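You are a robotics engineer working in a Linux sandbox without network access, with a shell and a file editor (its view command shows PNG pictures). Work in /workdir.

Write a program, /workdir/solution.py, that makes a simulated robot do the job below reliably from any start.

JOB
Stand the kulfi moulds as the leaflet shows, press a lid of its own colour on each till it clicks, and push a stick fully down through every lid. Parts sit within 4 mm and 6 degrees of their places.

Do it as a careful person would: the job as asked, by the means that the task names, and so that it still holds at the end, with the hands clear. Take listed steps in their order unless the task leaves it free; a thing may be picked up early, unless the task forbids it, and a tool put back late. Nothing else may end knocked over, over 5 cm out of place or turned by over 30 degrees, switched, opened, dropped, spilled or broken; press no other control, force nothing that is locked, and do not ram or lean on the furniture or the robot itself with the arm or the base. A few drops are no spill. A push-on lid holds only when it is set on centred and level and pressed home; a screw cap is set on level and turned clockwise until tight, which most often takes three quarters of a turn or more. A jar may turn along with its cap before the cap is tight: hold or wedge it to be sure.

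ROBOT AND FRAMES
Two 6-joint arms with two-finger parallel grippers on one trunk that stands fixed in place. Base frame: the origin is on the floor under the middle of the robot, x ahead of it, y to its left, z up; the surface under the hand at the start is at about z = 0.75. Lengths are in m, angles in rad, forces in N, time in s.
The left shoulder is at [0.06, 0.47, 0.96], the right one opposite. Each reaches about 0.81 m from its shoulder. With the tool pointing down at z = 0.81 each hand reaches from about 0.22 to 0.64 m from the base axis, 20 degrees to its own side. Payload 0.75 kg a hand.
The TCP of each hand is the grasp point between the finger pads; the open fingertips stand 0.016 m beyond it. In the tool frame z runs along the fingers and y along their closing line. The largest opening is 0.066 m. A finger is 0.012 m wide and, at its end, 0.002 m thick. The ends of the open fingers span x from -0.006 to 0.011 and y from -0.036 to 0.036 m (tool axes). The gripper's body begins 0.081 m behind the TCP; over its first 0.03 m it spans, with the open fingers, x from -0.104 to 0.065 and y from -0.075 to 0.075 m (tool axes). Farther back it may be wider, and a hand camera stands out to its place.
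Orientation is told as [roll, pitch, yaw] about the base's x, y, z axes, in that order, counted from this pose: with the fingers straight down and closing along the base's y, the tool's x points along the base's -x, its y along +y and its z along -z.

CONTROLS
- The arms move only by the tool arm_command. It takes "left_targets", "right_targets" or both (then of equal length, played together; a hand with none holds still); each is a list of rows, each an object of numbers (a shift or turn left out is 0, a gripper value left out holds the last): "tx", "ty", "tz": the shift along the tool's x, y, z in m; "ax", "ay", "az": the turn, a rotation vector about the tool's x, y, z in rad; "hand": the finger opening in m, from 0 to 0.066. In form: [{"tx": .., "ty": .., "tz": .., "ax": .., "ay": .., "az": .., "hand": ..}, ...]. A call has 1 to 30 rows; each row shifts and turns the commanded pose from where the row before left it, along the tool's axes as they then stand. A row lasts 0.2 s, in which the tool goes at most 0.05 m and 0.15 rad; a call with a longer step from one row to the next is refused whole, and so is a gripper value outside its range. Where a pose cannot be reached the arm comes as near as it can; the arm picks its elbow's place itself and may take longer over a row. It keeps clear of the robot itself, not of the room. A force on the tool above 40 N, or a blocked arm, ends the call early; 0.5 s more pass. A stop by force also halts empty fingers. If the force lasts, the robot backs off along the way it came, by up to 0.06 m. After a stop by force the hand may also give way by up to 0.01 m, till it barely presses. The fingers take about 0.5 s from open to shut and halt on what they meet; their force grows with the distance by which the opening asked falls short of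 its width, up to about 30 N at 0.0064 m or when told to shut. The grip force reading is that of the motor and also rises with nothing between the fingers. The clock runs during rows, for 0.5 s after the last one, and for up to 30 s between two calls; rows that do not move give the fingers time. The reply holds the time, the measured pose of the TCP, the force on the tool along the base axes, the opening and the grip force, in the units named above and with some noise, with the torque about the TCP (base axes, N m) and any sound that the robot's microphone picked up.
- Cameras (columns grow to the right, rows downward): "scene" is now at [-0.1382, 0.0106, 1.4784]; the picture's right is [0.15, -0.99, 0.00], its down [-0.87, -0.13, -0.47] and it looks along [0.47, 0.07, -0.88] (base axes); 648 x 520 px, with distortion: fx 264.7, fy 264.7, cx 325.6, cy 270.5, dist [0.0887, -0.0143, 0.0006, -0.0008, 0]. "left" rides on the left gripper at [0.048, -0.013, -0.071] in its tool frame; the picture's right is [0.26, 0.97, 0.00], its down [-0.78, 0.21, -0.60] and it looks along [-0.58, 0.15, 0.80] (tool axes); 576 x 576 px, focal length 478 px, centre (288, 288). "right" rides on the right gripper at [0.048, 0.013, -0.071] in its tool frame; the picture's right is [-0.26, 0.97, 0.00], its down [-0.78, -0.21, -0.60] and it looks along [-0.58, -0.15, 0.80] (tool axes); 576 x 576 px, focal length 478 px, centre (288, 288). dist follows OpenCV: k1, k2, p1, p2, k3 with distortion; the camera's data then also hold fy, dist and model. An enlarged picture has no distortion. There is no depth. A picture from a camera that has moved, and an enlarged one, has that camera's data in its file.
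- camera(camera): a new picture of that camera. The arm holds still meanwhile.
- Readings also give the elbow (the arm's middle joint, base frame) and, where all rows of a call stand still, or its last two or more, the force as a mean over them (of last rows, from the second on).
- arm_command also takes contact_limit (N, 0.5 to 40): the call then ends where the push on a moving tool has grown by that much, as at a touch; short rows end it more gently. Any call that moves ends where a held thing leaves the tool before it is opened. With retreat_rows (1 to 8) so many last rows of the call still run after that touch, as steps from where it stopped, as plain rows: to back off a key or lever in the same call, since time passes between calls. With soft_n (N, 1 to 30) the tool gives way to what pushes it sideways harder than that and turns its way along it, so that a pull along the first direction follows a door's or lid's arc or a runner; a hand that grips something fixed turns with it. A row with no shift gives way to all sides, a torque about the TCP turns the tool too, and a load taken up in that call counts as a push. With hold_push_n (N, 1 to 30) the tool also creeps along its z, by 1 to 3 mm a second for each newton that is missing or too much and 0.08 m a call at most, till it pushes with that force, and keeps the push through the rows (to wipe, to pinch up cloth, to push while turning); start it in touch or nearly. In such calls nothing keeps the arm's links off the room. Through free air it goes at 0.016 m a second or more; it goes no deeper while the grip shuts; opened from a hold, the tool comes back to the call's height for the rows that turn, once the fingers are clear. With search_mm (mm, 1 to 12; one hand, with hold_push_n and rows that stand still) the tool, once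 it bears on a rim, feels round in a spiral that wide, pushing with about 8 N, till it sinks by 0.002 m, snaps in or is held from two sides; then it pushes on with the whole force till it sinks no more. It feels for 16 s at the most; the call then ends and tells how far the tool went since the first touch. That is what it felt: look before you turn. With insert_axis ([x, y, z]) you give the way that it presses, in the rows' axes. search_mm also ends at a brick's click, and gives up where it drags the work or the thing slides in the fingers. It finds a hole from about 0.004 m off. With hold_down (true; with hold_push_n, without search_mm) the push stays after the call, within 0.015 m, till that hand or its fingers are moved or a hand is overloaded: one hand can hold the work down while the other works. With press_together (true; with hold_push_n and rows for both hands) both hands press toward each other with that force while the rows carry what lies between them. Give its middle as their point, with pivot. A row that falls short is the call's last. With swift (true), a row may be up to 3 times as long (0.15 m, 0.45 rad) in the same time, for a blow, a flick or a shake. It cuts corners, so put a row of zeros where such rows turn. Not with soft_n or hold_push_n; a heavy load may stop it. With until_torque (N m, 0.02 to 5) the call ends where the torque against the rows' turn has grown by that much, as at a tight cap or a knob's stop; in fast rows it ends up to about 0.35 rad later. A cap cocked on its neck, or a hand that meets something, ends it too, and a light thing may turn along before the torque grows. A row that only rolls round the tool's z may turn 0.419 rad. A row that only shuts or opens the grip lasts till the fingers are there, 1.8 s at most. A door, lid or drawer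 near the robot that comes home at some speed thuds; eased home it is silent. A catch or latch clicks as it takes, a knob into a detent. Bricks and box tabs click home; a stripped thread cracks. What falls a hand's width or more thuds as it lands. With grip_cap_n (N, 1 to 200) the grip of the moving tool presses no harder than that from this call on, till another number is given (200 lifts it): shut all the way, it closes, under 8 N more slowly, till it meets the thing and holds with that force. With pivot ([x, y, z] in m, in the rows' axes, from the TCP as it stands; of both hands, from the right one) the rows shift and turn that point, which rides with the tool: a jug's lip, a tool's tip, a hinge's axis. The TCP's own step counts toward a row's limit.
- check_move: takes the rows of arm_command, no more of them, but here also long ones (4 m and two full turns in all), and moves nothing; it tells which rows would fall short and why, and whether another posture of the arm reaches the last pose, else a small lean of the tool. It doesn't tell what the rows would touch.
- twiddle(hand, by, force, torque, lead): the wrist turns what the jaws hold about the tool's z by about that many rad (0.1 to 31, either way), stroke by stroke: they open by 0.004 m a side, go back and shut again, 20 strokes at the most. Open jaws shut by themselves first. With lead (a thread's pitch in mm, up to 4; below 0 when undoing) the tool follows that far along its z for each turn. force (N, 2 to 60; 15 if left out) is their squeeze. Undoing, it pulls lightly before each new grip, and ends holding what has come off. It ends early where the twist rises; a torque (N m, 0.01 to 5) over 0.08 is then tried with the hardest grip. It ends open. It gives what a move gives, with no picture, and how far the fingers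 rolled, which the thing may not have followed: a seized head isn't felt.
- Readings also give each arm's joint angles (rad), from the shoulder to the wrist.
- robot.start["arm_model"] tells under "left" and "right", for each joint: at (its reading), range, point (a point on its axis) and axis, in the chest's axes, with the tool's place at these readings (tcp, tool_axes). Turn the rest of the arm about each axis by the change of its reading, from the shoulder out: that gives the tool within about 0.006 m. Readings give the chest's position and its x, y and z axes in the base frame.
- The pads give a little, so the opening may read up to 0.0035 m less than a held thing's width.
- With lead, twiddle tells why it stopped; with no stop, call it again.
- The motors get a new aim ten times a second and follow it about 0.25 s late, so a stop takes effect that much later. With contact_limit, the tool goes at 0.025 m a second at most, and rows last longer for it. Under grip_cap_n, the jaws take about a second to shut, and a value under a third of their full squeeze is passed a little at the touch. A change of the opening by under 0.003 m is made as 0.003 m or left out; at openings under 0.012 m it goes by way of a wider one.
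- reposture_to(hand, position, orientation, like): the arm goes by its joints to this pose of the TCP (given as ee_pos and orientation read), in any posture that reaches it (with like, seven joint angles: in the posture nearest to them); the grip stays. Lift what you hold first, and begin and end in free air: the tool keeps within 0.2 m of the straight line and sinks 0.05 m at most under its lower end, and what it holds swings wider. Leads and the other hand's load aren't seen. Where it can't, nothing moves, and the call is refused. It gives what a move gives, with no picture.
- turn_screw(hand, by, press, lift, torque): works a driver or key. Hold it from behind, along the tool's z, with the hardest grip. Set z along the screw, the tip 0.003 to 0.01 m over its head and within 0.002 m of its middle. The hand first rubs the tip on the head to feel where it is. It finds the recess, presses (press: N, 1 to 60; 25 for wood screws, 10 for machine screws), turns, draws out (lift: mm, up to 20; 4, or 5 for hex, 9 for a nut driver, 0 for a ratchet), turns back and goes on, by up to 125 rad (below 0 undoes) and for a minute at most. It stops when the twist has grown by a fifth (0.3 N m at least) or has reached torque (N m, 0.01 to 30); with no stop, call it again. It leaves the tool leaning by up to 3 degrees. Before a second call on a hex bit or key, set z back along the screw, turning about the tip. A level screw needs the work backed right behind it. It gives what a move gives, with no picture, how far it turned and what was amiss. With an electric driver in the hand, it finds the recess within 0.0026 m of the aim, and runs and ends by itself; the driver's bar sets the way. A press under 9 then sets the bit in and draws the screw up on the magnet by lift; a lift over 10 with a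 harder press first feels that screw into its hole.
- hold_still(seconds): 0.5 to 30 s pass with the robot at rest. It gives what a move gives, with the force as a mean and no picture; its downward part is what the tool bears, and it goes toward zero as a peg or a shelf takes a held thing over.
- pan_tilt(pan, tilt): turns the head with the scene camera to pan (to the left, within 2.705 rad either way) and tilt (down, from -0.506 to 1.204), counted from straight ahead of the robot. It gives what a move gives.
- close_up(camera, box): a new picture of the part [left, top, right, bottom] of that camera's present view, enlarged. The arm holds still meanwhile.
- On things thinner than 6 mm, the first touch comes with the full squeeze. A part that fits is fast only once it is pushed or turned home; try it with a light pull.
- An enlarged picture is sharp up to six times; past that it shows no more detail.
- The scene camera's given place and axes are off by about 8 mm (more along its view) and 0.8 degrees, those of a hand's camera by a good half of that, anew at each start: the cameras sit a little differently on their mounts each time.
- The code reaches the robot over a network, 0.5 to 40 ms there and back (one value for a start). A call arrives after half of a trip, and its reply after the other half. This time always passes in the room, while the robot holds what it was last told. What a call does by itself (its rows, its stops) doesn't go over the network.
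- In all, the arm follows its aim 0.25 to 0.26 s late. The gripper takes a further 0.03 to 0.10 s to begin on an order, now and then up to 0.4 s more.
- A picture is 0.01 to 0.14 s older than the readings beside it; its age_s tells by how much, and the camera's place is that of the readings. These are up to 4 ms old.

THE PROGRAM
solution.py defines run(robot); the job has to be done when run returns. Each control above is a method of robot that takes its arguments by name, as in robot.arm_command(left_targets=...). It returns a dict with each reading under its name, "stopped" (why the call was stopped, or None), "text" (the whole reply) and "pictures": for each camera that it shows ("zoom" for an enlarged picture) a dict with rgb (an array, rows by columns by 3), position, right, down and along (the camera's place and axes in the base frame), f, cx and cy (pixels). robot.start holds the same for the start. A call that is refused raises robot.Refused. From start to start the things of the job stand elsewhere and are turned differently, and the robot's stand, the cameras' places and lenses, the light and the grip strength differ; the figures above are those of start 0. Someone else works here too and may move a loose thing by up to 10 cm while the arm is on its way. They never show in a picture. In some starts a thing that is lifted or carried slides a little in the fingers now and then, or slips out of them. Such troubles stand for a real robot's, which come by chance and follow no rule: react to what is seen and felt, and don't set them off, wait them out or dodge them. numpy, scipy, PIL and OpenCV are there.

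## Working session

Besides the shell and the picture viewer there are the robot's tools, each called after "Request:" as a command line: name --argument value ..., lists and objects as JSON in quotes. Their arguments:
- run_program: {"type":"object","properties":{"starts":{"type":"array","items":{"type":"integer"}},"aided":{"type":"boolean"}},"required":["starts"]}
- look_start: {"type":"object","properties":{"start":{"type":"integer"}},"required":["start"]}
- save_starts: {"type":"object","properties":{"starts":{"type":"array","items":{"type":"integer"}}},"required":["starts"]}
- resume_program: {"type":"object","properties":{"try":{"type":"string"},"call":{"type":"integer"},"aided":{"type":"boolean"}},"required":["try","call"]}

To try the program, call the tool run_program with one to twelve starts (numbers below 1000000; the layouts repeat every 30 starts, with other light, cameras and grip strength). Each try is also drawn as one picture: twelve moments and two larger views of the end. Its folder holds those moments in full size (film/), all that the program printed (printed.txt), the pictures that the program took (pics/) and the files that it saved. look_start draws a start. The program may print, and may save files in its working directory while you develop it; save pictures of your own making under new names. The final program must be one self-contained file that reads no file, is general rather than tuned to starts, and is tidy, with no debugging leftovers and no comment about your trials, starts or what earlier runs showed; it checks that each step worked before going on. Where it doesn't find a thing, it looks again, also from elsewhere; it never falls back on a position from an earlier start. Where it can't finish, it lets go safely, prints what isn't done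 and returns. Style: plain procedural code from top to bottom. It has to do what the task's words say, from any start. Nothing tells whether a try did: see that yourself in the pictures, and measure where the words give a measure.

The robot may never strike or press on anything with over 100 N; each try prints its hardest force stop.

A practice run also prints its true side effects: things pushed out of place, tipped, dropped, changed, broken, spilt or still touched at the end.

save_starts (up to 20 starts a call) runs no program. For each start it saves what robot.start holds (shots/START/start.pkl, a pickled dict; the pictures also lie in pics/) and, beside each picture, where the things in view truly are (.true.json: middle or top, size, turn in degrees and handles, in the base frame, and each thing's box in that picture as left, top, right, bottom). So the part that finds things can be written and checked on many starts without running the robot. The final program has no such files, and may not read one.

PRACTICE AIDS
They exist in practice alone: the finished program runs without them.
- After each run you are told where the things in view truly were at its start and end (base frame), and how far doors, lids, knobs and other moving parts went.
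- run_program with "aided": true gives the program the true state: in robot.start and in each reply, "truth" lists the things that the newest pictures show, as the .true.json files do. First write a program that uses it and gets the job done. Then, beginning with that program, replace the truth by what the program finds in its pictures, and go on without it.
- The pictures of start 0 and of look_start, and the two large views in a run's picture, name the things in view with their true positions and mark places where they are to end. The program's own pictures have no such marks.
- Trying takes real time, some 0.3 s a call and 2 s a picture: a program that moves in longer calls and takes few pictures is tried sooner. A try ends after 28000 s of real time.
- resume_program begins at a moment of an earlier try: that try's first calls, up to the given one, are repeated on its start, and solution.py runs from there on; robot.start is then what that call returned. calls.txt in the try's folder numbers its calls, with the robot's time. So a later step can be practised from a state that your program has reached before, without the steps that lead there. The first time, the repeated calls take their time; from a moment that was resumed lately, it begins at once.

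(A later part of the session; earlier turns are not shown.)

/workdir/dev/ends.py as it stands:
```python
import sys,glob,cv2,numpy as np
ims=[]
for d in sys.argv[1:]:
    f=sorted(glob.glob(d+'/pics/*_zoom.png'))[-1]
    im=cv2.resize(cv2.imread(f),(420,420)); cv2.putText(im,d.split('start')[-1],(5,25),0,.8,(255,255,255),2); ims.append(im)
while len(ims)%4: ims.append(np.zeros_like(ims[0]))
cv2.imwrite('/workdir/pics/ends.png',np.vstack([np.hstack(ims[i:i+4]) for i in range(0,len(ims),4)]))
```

Request:
run_program --starts '[164,165,166,167,168,169,170]'

```text
start 164: the program ran to its end; ended at 1019 s after 726 calls; force stops 0; side effects: none; picture: runs/036_start164/film.png
truly, at the start (base frame, m): green kulfi mould middle [0.575, 0.35, 0.809], turned -90.0 degrees; bamboo stick middle [0.43, -0.085, 0.832], turned -90.0 degrees; green kulfi mould middle [0.495, 0.275, 0.809], turned -90.0 degrees; bamboo stick middle [0.43, -0.125, 0.832], turned -90.0 degrees; yellow kulfi mould middle [0.495, 0.425, 0.809], turned -90.0 degrees; bamboo stick middle [0.43, -0.165, 0.832], turned -90.0 degrees; yellow kulfi mould middle [0.575, 0.275, 0.809], turned -90.0 degrees; bamboo stick middle [0.43, -0.205, 0.832], turned -90.0 degrees; pink kulfi mould middle [0.575, 0.425, 0.809], turned -90.0 degrees; bamboo stick middle [0.43, -0.245, 0.832], turned -90.0 degrees; pink kulfi mould middle [0.495, 0.35, 0.809], turned -90.0 degrees; bamboo stick middle [0.43, -0.285, 0.832], turned -90.0 degrees; green kulfi lid middle [0.595, -0.19, 0.769], turned 0.0 degrees; green kulfi lid middle [0.595, -0.272, 0.769], turned 0.0 degrees; yellow kulfi lid middle [0.673, -0.272, 0.769], turned 0.0 degrees; yellow kulfi lid middle [0.517, -0.272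, 0.769], turned -90.0 degrees
truly, at the end (base frame, m): green kulfi mould middle [0.524, 0.076, 0.812], turned -41.0 degrees; bamboo stick middle [0.6, 0.076, 0.849], turned -58.0 degrees; green kulfi mould middle [0.601, 0.076, 0.812], turned -161.0 degrees; bamboo stick middle [0.524, 0.075, 0.849], turned -75.0 degrees; yellow kulfi mould middle [0.524, -0.002, 0.812], turned -116.0 degrees; bamboo stick middle [0.601, -0.003, 0.849], turned -27.0 degrees; yellow kulfi mould middle [0.601, -0.003, 0.812], turned -107.0 degrees; bamboo stick middle [0.524, -0.08, 0.849], turned -73.0 degrees; pink kulfi mould middle [0.601, -0.08, 0.812], turned -164.0 degrees; bamboo stick middle [0.6, -0.079, 0.849], turned -119.0 degrees; pink kulfi mould middle [0.524, -0.08, 0.812], turned -116.0 degrees; bamboo stick middle [0.523, -0.001, 0.849], turned -130.0 degrees; green kulfi lid middle [0.524, 0.076, 0.86], turned -32.0 degrees; green kulfi lid middle [0.601, 0.076, 0.86], turned -44.0 degrees; yellow kulfi lid middle [0.601, -0.003, 0.86], turned -22.0 degrees; yellow kulfi lid middle [0.524, -0.002, 0.86], turned -174.0 degrees
All six moulds stand in the rack with their lids and sticks.

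start 165: the program ran to its end; ended at 858 s after 641 calls; force stops 0; side effects: none; picture: runs/036_start165/film.png
truly, at the start (base frame, m): green kulfi mould middle [0.475, 0.2, 0.809], turned -90.0 degrees; bamboo stick middle [0.33, -0.235, 0.832], turned -90.0 degrees; green kulfi mould middle [0.395, 0.125, 0.809], turned -90.0 degrees; bamboo stick middle [0.33, -0.275, 0.832], turned -90.0 degrees; yellow kulfi mould middle [0.395, 0.275, 0.809], turned -90.0 degrees; bamboo stick middle [0.33, -0.315, 0.832], turned -90.0 degrees; yellow kulfi mould middle [0.475, 0.125, 0.809], turned -90.0 degrees; bamboo stick middle [0.33, -0.355, 0.832], turned -90.0 degrees; pink kulfi mould middle [0.475, 0.275, 0.809], turned -90.0 degrees; bamboo stick middle [0.33, -0.395, 0.832], turned -90.0 degrees; pink kulfi mould middle [0.395, 0.2, 0.809], turned -90.0 degrees; bamboo stick middle [0.33, -0.435, 0.832], turned -90.0 degrees; green kulfi lid middle [0.495, -0.34, 0.769], turned 0.0 degrees; green kulfi lid middle [0.495, -0.422, 0.769], turned 0.0 degrees; yellow kulfi lid middle [0.573, -0.422, 0.769], turned 0.0 degrees; yellow kulfi lid middle [0.417, -0.422, 0.769], turned -90.0 degrees
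truly, at the end (base frame, m): green kulfi mould middle [0.424, -0.075, 0.812], turned -41.0 degrees; bamboo stick middle [0.423, -0.232, 0.849], turned -95.0 degrees; green kulfi mould middle [0.502, -0.074, 0.812], turned -95.0 degrees; bamboo stick middle [0.5, -0.23, 0.849], turned -129.0 degrees; yellow kulfi mould middle [0.424, -0.152, 0.812], turned -118.0 degrees; bamboo stick middle [0.425, -0.152, 0.849], turned -113.0 degrees; yellow kulfi mould middle [0.502, -0.152, 0.812], turned -66.0 degrees; bamboo stick middle [0.502, -0.153, 0.849], turned -129.0 degrees; pink kulfi mould middle [0.501, -0.23, 0.812], turned -135.0 degrees; bamboo stick middle [0.424, -0.074, 0.849], turned -92.0 degrees; pink kulfi mould middle [0.424, -0.232, 0.812], turned -105.0 degrees; bamboo stick middle [0.502, -0.073, 0.849], turned -114.0 degrees; green kulfi lid middle [0.424, -0.075, 0.86], turned -1.0 degrees; green kulfi lid middle [0.502, -0.074, 0.86], turned -1.0 degrees; yellow kulfi lid middle [0.502, -0.152, 0.86], turned 0.0 degrees; yellow kulfi lid middle [0.424, -0.152, 0.861], turned -72.0 degrees
All six moulds stand in the rack with their lids and sticks.

start 166: the program ran to its end; ended at 860 s after 654 calls; force stops 0; side effects: none; picture: runs/036_start166/film.png
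truly, at the start (base frame, m): green kulfi mould middle [0.475, 0.15, 0.809], turned -90.0 degrees; bamboo stick middle [0.33, -0.285, 0.832], turned -90.0 degrees; green kulfi mould middle [0.395, 0.075, 0.809], turned -90.0 degrees; bamboo stick middle [0.33, -0.325, 0.832], turned -90.0 degrees; yellow kulfi mould middle [0.395, 0.225, 0.809], turned -90.0 degrees; bamboo stick middle [0.33, -0.365, 0.832], turned -90.0 degrees; yellow kulfi mould middle [0.475, 0.075, 0.809], turned -90.0 degrees; bamboo stick middle [0.33, -0.405, 0.832], turned -90.0 degrees; pink kulfi mould middle [0.475, 0.225, 0.809], turned -90.0 degrees; bamboo stick middle [0.33, -0.445, 0.832], turned -90.0 degrees; pink kulfi mould middle [0.395, 0.15, 0.809], turned -90.0 degrees; bamboo stick middle [0.33, -0.485, 0.832], turned -90.0 degrees; green kulfi lid middle [0.495, -0.39, 0.769], turned 0.0 degrees; green kulfi lid middle [0.495, -0.472, 0.769], turned 0.0 degrees; yellow kulfi lid middle [0.573, -0.472, 0.769], turned 0.0 degrees; yellow kulfi lid middle [0.417, -0.472, 0.769], turned -90.0 degrees
truly, at the end (base frame, m): green kulfi mould middle [0.423, -0.125, 0.812], turned -55.0 degrees; bamboo stick middle [0.425, -0.281, 0.849], turned -66.0 degrees; green kulfi mould middle [0.502, -0.126, 0.812], turned -112.0 degrees; bamboo stick middle [0.502, -0.28, 0.849], turned -137.0 degrees; yellow kulfi mould middle [0.424, -0.204, 0.812], turned -114.0 degrees; bamboo stick middle [0.424, -0.204, 0.849], turned -122.0 degrees; yellow kulfi mould middle [0.502, -0.203, 0.812], turned -80.0 degrees; bamboo stick middle [0.502, -0.205, 0.849], turned -128.0 degrees; pink kulfi mould middle [0.424, -0.281, 0.812], turned -117.0 degrees; bamboo stick middle [0.423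, -0.125, 0.849], turned -69.0 degrees; pink kulfi mould middle [0.502, -0.28, 0.812], turned -84.0 degrees; bamboo stick middle [0.501, -0.125, 0.849], turned -73.0 degrees; green kulfi lid middle [0.423, -0.125, 0.861], turned -1.0 degrees; green kulfi lid middle [0.502, -0.126, 0.86], turned 5.0 degrees; yellow kulfi lid middle [0.502, -0.203, 0.861], turned 7.0 degrees; yellow kulfi lid middle [0.424, -0.204, 0.86], turned -55.0 degrees
All six moulds stand in the rack with their lids and sticks.

start 167: the program ran to its end; ended at 908 s after 674 calls; force stops 0; side effects: none; picture: runs/036_start167/film.png
truly, at the start (base frame, m): green kulfi mould middle [0.575, 0.25, 0.809], turned -90.0 degrees; bamboo stick middle [0.43, -0.185, 0.832], turned -90.0 degrees; green kulfi mould middle [0.495, 0.175, 0.809], turned -90.0 degrees; bamboo stick middle [0.43, -0.225, 0.832], turned -90.0 degrees; yellow kulfi mould middle [0.495, 0.325, 0.809], turned -90.0 degrees; bamboo stick middle [0.43, -0.265, 0.832], turned -90.0 degrees; yellow kulfi mould middle [0.575, 0.175, 0.809], turned -90.0 degrees; bamboo stick middle [0.43, -0.305, 0.832], turned -90.0 degrees; pink kulfi mould middle [0.575, 0.325, 0.809], turned -90.0 degrees; bamboo stick middle [0.43, -0.345, 0.832], turned -90.0 degrees; pink kulfi mould middle [0.495, 0.25, 0.809], turned -90.0 degrees; bamboo stick middle [0.43, -0.385, 0.832], turned -90.0 degrees; green kulfi lid middle [0.595, -0.29, 0.769], turned 0.0 degrees; green kulfi lid middle [0.595, -0.372, 0.769], turned 0.0 degrees; yellow kulfi lid middle [0.673, -0.372, 0.769], turned 0.0 degrees; yellow kulfi lid middle [0.517, -0.372, 0.769], turned -90.0 degrees
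truly, at the end (base frame, m): green kulfi mould middle [0.522, -0.025, 0.812], turned -39.0 degrees; bamboo stick middle [0.603, -0.024, 0.849], turned -29.0 degrees; green kulfi mould middle [0.602, -0.024, 0.812], turned 177.0 degrees; bamboo stick middle [0.523, -0.183, 0.849], turned -109.0 degrees; yellow kulfi mould middle [0.524, -0.102, 0.812], turned -121.0 degrees; bamboo stick middle [0.603, -0.18, 0.849], turned -131.0 degrees; yellow kulfi mould middle [0.602, -0.104, 0.812], turned -100.0 degrees; bamboo stick middle [0.525, -0.101, 0.849], turned -122.0 degrees; pink kulfi mould middle [0.602, -0.18, 0.812], turned -142.0 degrees; bamboo stick middle [0.602, -0.103, 0.849], turned -124.0 degrees; pink kulfi mould middle [0.523, -0.182, 0.812], turned -128.0 degrees; bamboo stick middle [0.522, -0.025, 0.849], turned -113.0 degrees; green kulfi lid middle [0.602, -0.024, 0.861], turned -55.0 degrees; green kulfi lid middle [0.522, -0.025, 0.86], turned 62.0 degrees; yellow kulfi lid middle [0.602, -0.104, 0.86], turned 9.0 degrees; yellow kulfi lid middle [0.524, -0.102, 0.861], turned -35.0 degrees
All six moulds stand in the rack with their lids and sticks.

start 168: the program ran to its end; ended at 956 s after 736 calls; force stops 0; side effects: none; picture: runs/036_start168/film.png
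truly, at the start (base frame, m): green kulfi mould middle [0.575, 0.25, 0.809], turned -90.0 degrees; bamboo stick middle [0.43, -0.185, 0.832], turned -90.0 degrees; green kulfi mould middle [0.495, 0.175, 0.809], turned -90.0 degrees; bamboo stick middle [0.43, -0.225, 0.832], turned -90.0 degrees; yellow kulfi mould middle [0.495, 0.325, 0.809], turned -90.0 degrees; bamboo stick middle [0.43, -0.265, 0.832], turned -90.0 degrees; yellow kulfi mould middle [0.575, 0.175, 0.809], turned -90.0 degrees; bamboo stick middle [0.43, -0.305, 0.832], turned -90.0 degrees; pink kulfi mould middle [0.575, 0.325, 0.809], turned -90.0 degrees; bamboo stick middle [0.43, -0.345, 0.832], turned -90.0 degrees; pink kulfi mould middle [0.495, 0.25, 0.809], turned -90.0 degrees; bamboo stick middle [0.43, -0.385, 0.832], turned -90.0 degrees; green kulfi lid middle [0.595, -0.29, 0.769], turned 0.0 degrees; green kulfi lid middle [0.595, -0.372, 0.769], turned 0.0 degrees; yellow kulfi lid middle [0.673, -0.372, 0.769], turned 0.0 degrees; yellow kulfi lid middle [0.517, -0.372, 0.769], turned -90.0 degrees
truly, at the end (base frame, m): green kulfi mould middle [0.522, -0.025, 0.812], turned -38.0 degrees; bamboo stick middle [0.601, -0.025, 0.849], turned -29.0 degrees; green kulfi mould middle [0.601, -0.025, 0.812], turned -151.0 degrees; bamboo stick middle [0.523, -0.181, 0.849], turned -80.0 degrees; yellow kulfi mould middle [0.523, -0.103, 0.812], turned -122.0 degrees; bamboo stick middle [0.601, -0.181, 0.849], turned -119.0 degrees; yellow kulfi mould middle [0.602, -0.103, 0.812], turned -89.0 degrees; bamboo stick middle [0.523, -0.104, 0.849], turned -126.0 degrees; pink kulfi mould middle [0.602, -0.181, 0.812], turned -143.0 degrees; bamboo stick middle [0.602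, -0.105, 0.849], turned -123.0 degrees; pink kulfi mould middle [0.523, -0.181, 0.812], turned -126.0 degrees; bamboo stick middle [0.523, -0.025, 0.849], turned -114.0 degrees; green kulfi lid middle [0.601, -0.025, 0.86], turned -47.0 degrees; green kulfi lid middle [0.522, -0.025, 0.86], turned 62.0 degrees; yellow kulfi lid middle [0.602, -0.103, 0.86], turned 11.0 degrees; yellow kulfi lid middle [0.523, -0.103, 0.86], turned -36.0 degrees
All six moulds stand in the rack with their lids and sticks.

start 169: the program ran to its end; ended at 957 s after 690 calls; force stops 0; side effects: none; picture: runs/036_start169/film.png
truly, at the start (base frame, m): green kulfi mould middle [0.575, 0.35, 0.809], turned -90.0 degrees; bamboo stick middle [0.43, -0.085, 0.832], turned -90.0 degrees; green kulfi mould middle [0.495, 0.275, 0.809], turned -90.0 degrees; bamboo stick middle [0.43, -0.125, 0.832], turned -90.0 degrees; yellow kulfi mould middle [0.495, 0.425, 0.809], turned -90.0 degrees; bamboo stick middle [0.43, -0.165, 0.832], turned -90.0 degrees; yellow kulfi mould middle [0.575, 0.275, 0.809], turned -90.0 degrees; bamboo stick middle [0.43, -0.205, 0.832], turned -90.0 degrees; pink kulfi mould middle [0.575, 0.425, 0.809], turned -90.0 degrees; bamboo stick middle [0.43, -0.245, 0.832], turned -90.0 degrees; pink kulfi mould middle [0.495, 0.35, 0.809], turned -90.0 degrees; bamboo stick middle [0.43, -0.285, 0.832], turned -90.0 degrees; green kulfi lid middle [0.595, -0.19, 0.769], turned 0.0 degrees; green kulfi lid middle [0.595, -0.272, 0.769], turned 0.0 degrees; yellow kulfi lid middle [0.673, -0.272, 0.769], turned 0.0 degrees; yellow kulfi lid middle [0.517, -0.272, 0.769], turned -90.0 degrees
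truly, at the end (base frame, m): green kulfi mould middle [0.523, 0.076, 0.812], turned -43.0 degrees; bamboo stick middle [0.599, 0.076, 0.849], turned -62.0 degrees; green kulfi mould middle [0.6, 0.075, 0.812], turned -162.0 degrees; bamboo stick middle [0.524, 0.076, 0.849], turned -58.0 degrees; yellow kulfi mould middle [0.524, -0.003, 0.812], turned -116.0 degrees; bamboo stick middle [0.601, -0.005, 0.849], turned -74.0 degrees; yellow kulfi mould middle [0.601, -0.004, 0.812], turned -132.0 degrees; bamboo stick middle [0.523, -0.082, 0.849], turned -74.0 degrees; pink kulfi mould middle [0.6, -0.08, 0.812], turned -159.0 degrees; bamboo stick middle [0.599, -0.08, 0.849], turned -123.0 degrees; pink kulfi mould middle [0.524, -0.082, 0.812], turned -124.0 degrees; bamboo stick middle [0.525, -0.002, 0.849], turned -115.0 degrees; green kulfi lid middle [0.523, 0.076, 0.86], turned -38.0 degrees; green kulfi lid middle [0.6, 0.075, 0.861], turned -44.0 degrees; yellow kulfi lid middle [0.601, -0.004, 0.86], turned -18.0 degrees; yellow kulfi lid middle [0.524, -0.003, 0.86], turned -176.0 degrees
All six moulds stand in the rack with their lids and sticks.

start 170: the program ran to its end; ended at 884 s after 662 calls; force stops 0; side effects: none; picture: runs/036_start170/film.png
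truly, at the start (base frame, m): green kulfi mould middle [0.475, 0.25, 0.809], turned -90.0 degrees; bamboo stick middle [0.33, -0.185, 0.832], turned -90.0 degrees; green kulfi mould middle [0.395, 0.175, 0.809], turned -90.0 degrees; bamboo stick middle [0.33, -0.225, 0.832], turned -90.0 degrees; yellow kulfi mould middle [0.395, 0.325, 0.809], turned -90.0 degrees; bamboo stick middle [0.33, -0.265, 0.832], turned -90.0 degrees; yellow kulfi mould middle [0.475, 0.175, 0.809], turned -90.0 degrees; bamboo stick middle [0.33, -0.305, 0.832], turned -90.0 degrees; pink kulfi mould middle [0.475, 0.325, 0.809], turned -90.0 degrees; bamboo stick middle [0.33, -0.345, 0.832], turned -90.0 degrees; pink kulfi mould middle [0.395, 0.25, 0.809], turned -90.0 degrees; bamboo stick middle [0.33, -0.385, 0.832], turned -90.0 degrees; green kulfi lid middle [0.495, -0.29, 0.769], turned 0.0 degrees; green kulfi lid middle [0.495, -0.372, 0.769], turned 0.0 degrees; yellow kulfi lid middle [0.573, -0.372, 0.769], turned 0.0 degrees; yellow kulfi lid middle [0.417, -0.372, 0.769], turned -90.0 degrees
truly, at the end (base frame, m): green kulfi mould middle [0.423, -0.024, 0.812], turned -26.0 degrees; bamboo stick middle [0.423, -0.18, 0.849], turned -101.0 degrees; green kulfi mould middle [0.5, -0.024, 0.812], turned -172.0 degrees; bamboo stick middle [0.5, -0.181, 0.849], turned -122.0 degrees; yellow kulfi mould middle [0.422, -0.102, 0.812], turned -90.0 degrees; bamboo stick middle [0.421, -0.101, 0.849], turned -124.0 degrees; yellow kulfi mould middle [0.501, -0.102, 0.812], turned -114.0 degrees; bamboo stick middle [0.5, -0.102, 0.849], turned -119.0 degrees; pink kulfi mould middle [0.501, -0.181, 0.812], turned -107.0 degrees; bamboo stick middle [0.423, -0.024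, 0.849], turned -107.0 degrees; pink kulfi mould middle [0.424, -0.18, 0.812], turned -77.0 degrees; bamboo stick middle [0.5, -0.024, 0.849], turned -110.0 degrees; green kulfi lid middle [0.423, -0.024, 0.86], turned -2.0 degrees; green kulfi lid middle [0.5, -0.024, 0.861], turned 1.0 degrees; yellow kulfi lid middle [0.501, -0.102, 0.86], turned -1.0 degrees; yellow kulfi lid middle [0.422, -0.102, 0.86], turned -45.0 degrees
All six moulds stand in the rack with their lids and sticks.
```

```bash
cd /workdir && cmp solution.py /tmp/final_v2.py && echo same && ls runs | tail -20 && grep -c pan_tilt runs/036_start*/calls.txt; python3 dev/ends.py runs/036_start*; for d in runs/036_start*; do echo $d; cat $d/printed.txt | tail -5; done
```

```text
same
027_start159
027_start160
027_start161
027_start162
027_start163
028_start158
029_start158
030_start158
031_start158
032_start158
033_start158
034_start158
035_start158
036_start164
036_start165
036_start166
036_start167
036_start168
036_start169
036_start170
runs/036_start164/calls.txt:2
runs/036_start165/calls.txt:1
runs/036_start166/calls.txt:1
runs/036_start167/calls.txt:1
runs/036_start168/calls.txt:2
runs/036_start169/calls.txt:1
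runs/036_start170/calls.txt:1
runs/036_start164
All six moulds stand in the rack with their lids and sticks.
runs/036_start165
All six moulds stand in the rack with their lids and sticks.
runs/036_start166
All six moulds stand in the rack with their lids and sticks.
runs/036_start167
All six moulds stand in the rack with their lids and sticks.
runs/036_start168
All six moulds stand in the rack with their lids and sticks.
runs/036_start169
All six moulds stand in the rack with their lids and sticks.
runs/036_start170
All six moulds stand in the rack with their lids and sticks.
```

View /workdir/pics/ends.png

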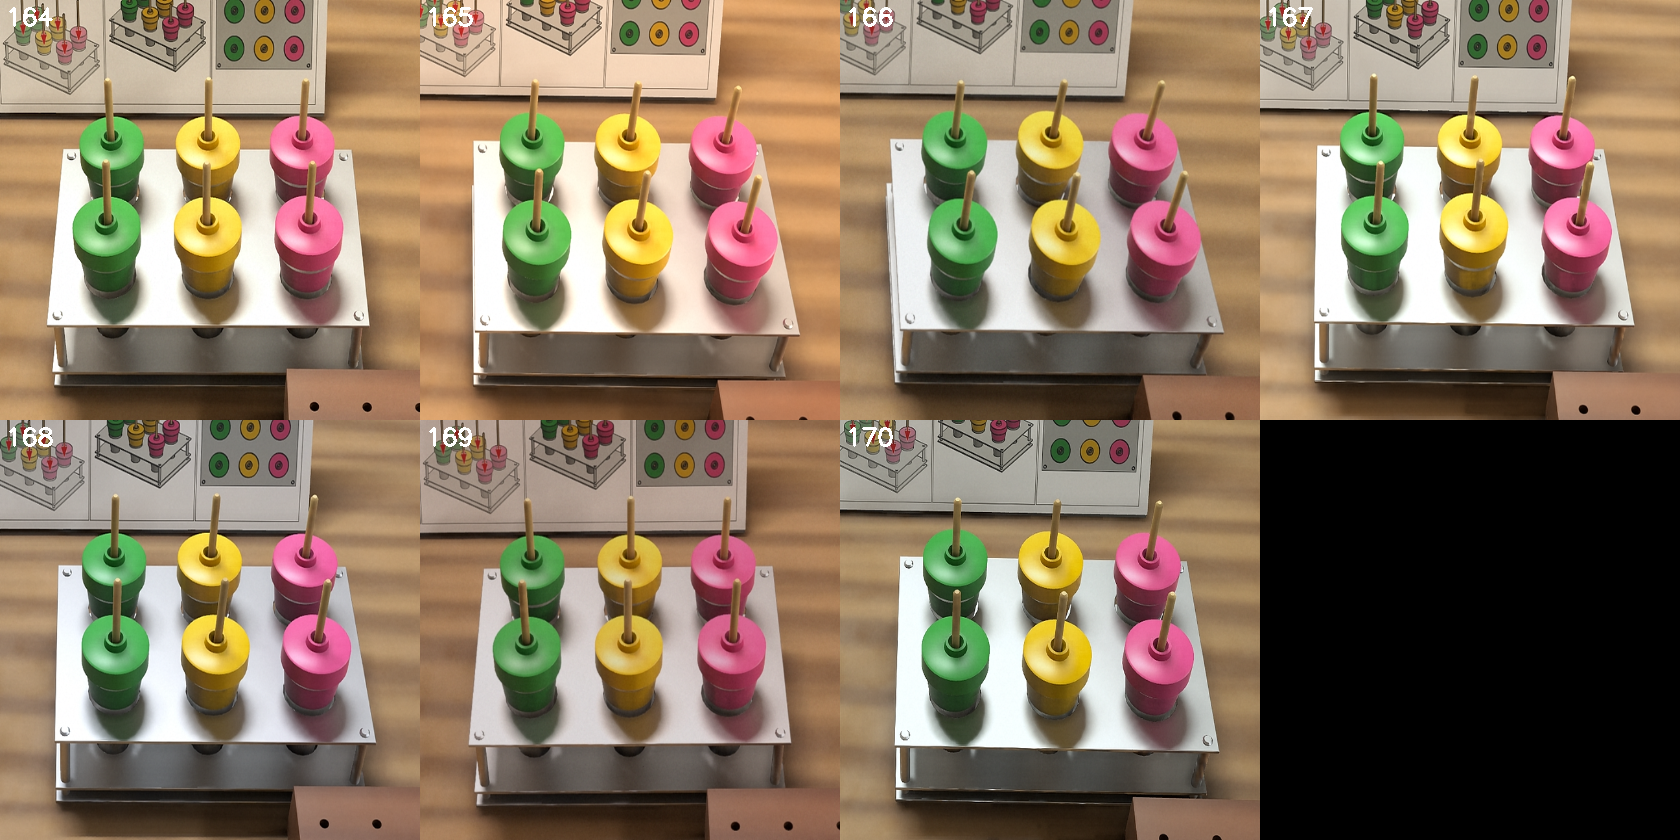

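```bash
cd /workdir && for s in 164 168; do echo == $s; wc -l runs/036_start$s/calls.txt; grep -n pan_tilt runs/036_start$s/calls.txt | cut -c1-160; done; n=$(grep -n pan_tilt runs/036_start164/calls.txt | tail -1 | cut -d: -f1); sed -n "$((n-25)),$((n+12))p" runs/036_start164/calls.txt | cut -c1-200; echo; n=$(grep -n pan_tilt runs/036_start168/calls.txt | tail -1 | cut -d: -f1); sed -n "$((n-25)),$((n+12))p" runs/036_start168/calls.txt | cut -c1-200; cat dev/t20.py
```

```text
== 164
726 runs/036_start164/calls.txt
4:4 12.6 s pan_tilt
168:168 273.3 s pan_tilt
== 168
736 runs/036_start168/calls.txt
3:3 14.3 s pan_tilt
408:408 577.2 s pan_tilt
143 230.2 s arm_command
144 230.2 s camera
145 236.3 s arm_command
146 236.4 s close_up
147 236.4 s camera
148 238.0 s arm_command
149 238.1 s close_up
150 238.1 s camera
151 239.7 s arm_command
152 241.1 s arm_command
153 242.2 s arm_command
154 243.7 s arm_command
155 243.8 s camera
156 250.0 s arm_command
157 255.2 s arm_command
158 255.2 s camera
159 258.1 s arm_command
160 258.1 s camera
161 259.4 s arm_command
162 260.1 s arm_command
163 261.3 s arm_command
164 263.6 s arm_command
165 264.7 s arm_command
166 270.7 s arm_command
167 272.2 s arm_command
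168 273.3 s pan_tilt
169 273.3 s camera
170 273.3 s close_up
171 273.4 s close_up
172 273.6 s close_up
173 273.8 s close_up
174 273.9 s close_up
175 274.7 s close_up
176 275.4 s close_up
177 281.3 s arm_command
178 281.3 s camera
179 283.8 s arm_command
180 283.8 s camera

383 551.0 s arm_command
384 551.0 s camera
385 552.0 s arm_command
386 552.7 s arm_command
387 553.4 s arm_command
388 554.4 s arm_command
389 555.1 s arm_command
390 555.8 s arm_command
391 556.5 s arm_command
392 558.1 s arm_command
393 559.6 s arm_command
394 559.6 s camera
395 563.3 s arm_command
396 563.3 s close_up
397 563.8 s camera
398 565.4 s arm_command
399 566.1 s arm_command
400 566.8 s arm_command
401 567.5 s arm_command
402 568.2 s arm_command
403 568.2 s close_up
404 568.3 s camera
405 570.1 s arm_command
406 571.5 s arm_command
407 576.2 s arm_command
408 577.2 s pan_tilt
409 577.2 s camera
410 577.2 s close_up
411 577.2 s close_up
412 577.5 s close_up
413 577.6 s close_up
414 577.8 s close_up
415 582.7 s arm_command
416 582.7 s close_up
417 583.2 s camera
418 584.8 s arm_command
419 585.7 s arm_command
420 586.4 s arm_command
from lib import *
from t18 import pictures
d=sys.argv[1]; P=pictures(d); ims=[]
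for k in map(int,sys.argv[2:]):
    im=cv2.imread(P[k]+'.png'); im=cv2.resize(im,(480,int(480*im.shape[0]/im.shape[1])))[:480]
    if P[k].endswith(('left','right')): im=im[::-1,::-1].copy()
    cv2.putText(im,str(k)+' '+P[k].split('_')[-1],(5,25),0,.8,(255,255,255),2); ims.append(im)
mont(ims,4)
```

```bash
cd /workdir/dev && python3 t20.py ../runs/036_start164 144 147 150 155 158 160 169 178 180 && cp ../pics/m1.png ../pics/r164.png 2>/dev/null || cp pics/m1.png ../pics/r164.png; python3 t20.py ../runs/036_start168 384 394 396 397 403 404 409 417 && cp ../pics/m1.png ../pics/r168.png; ls ../pics/r16*
```

```text
../pics/r164.png
../pics/r168.png
```

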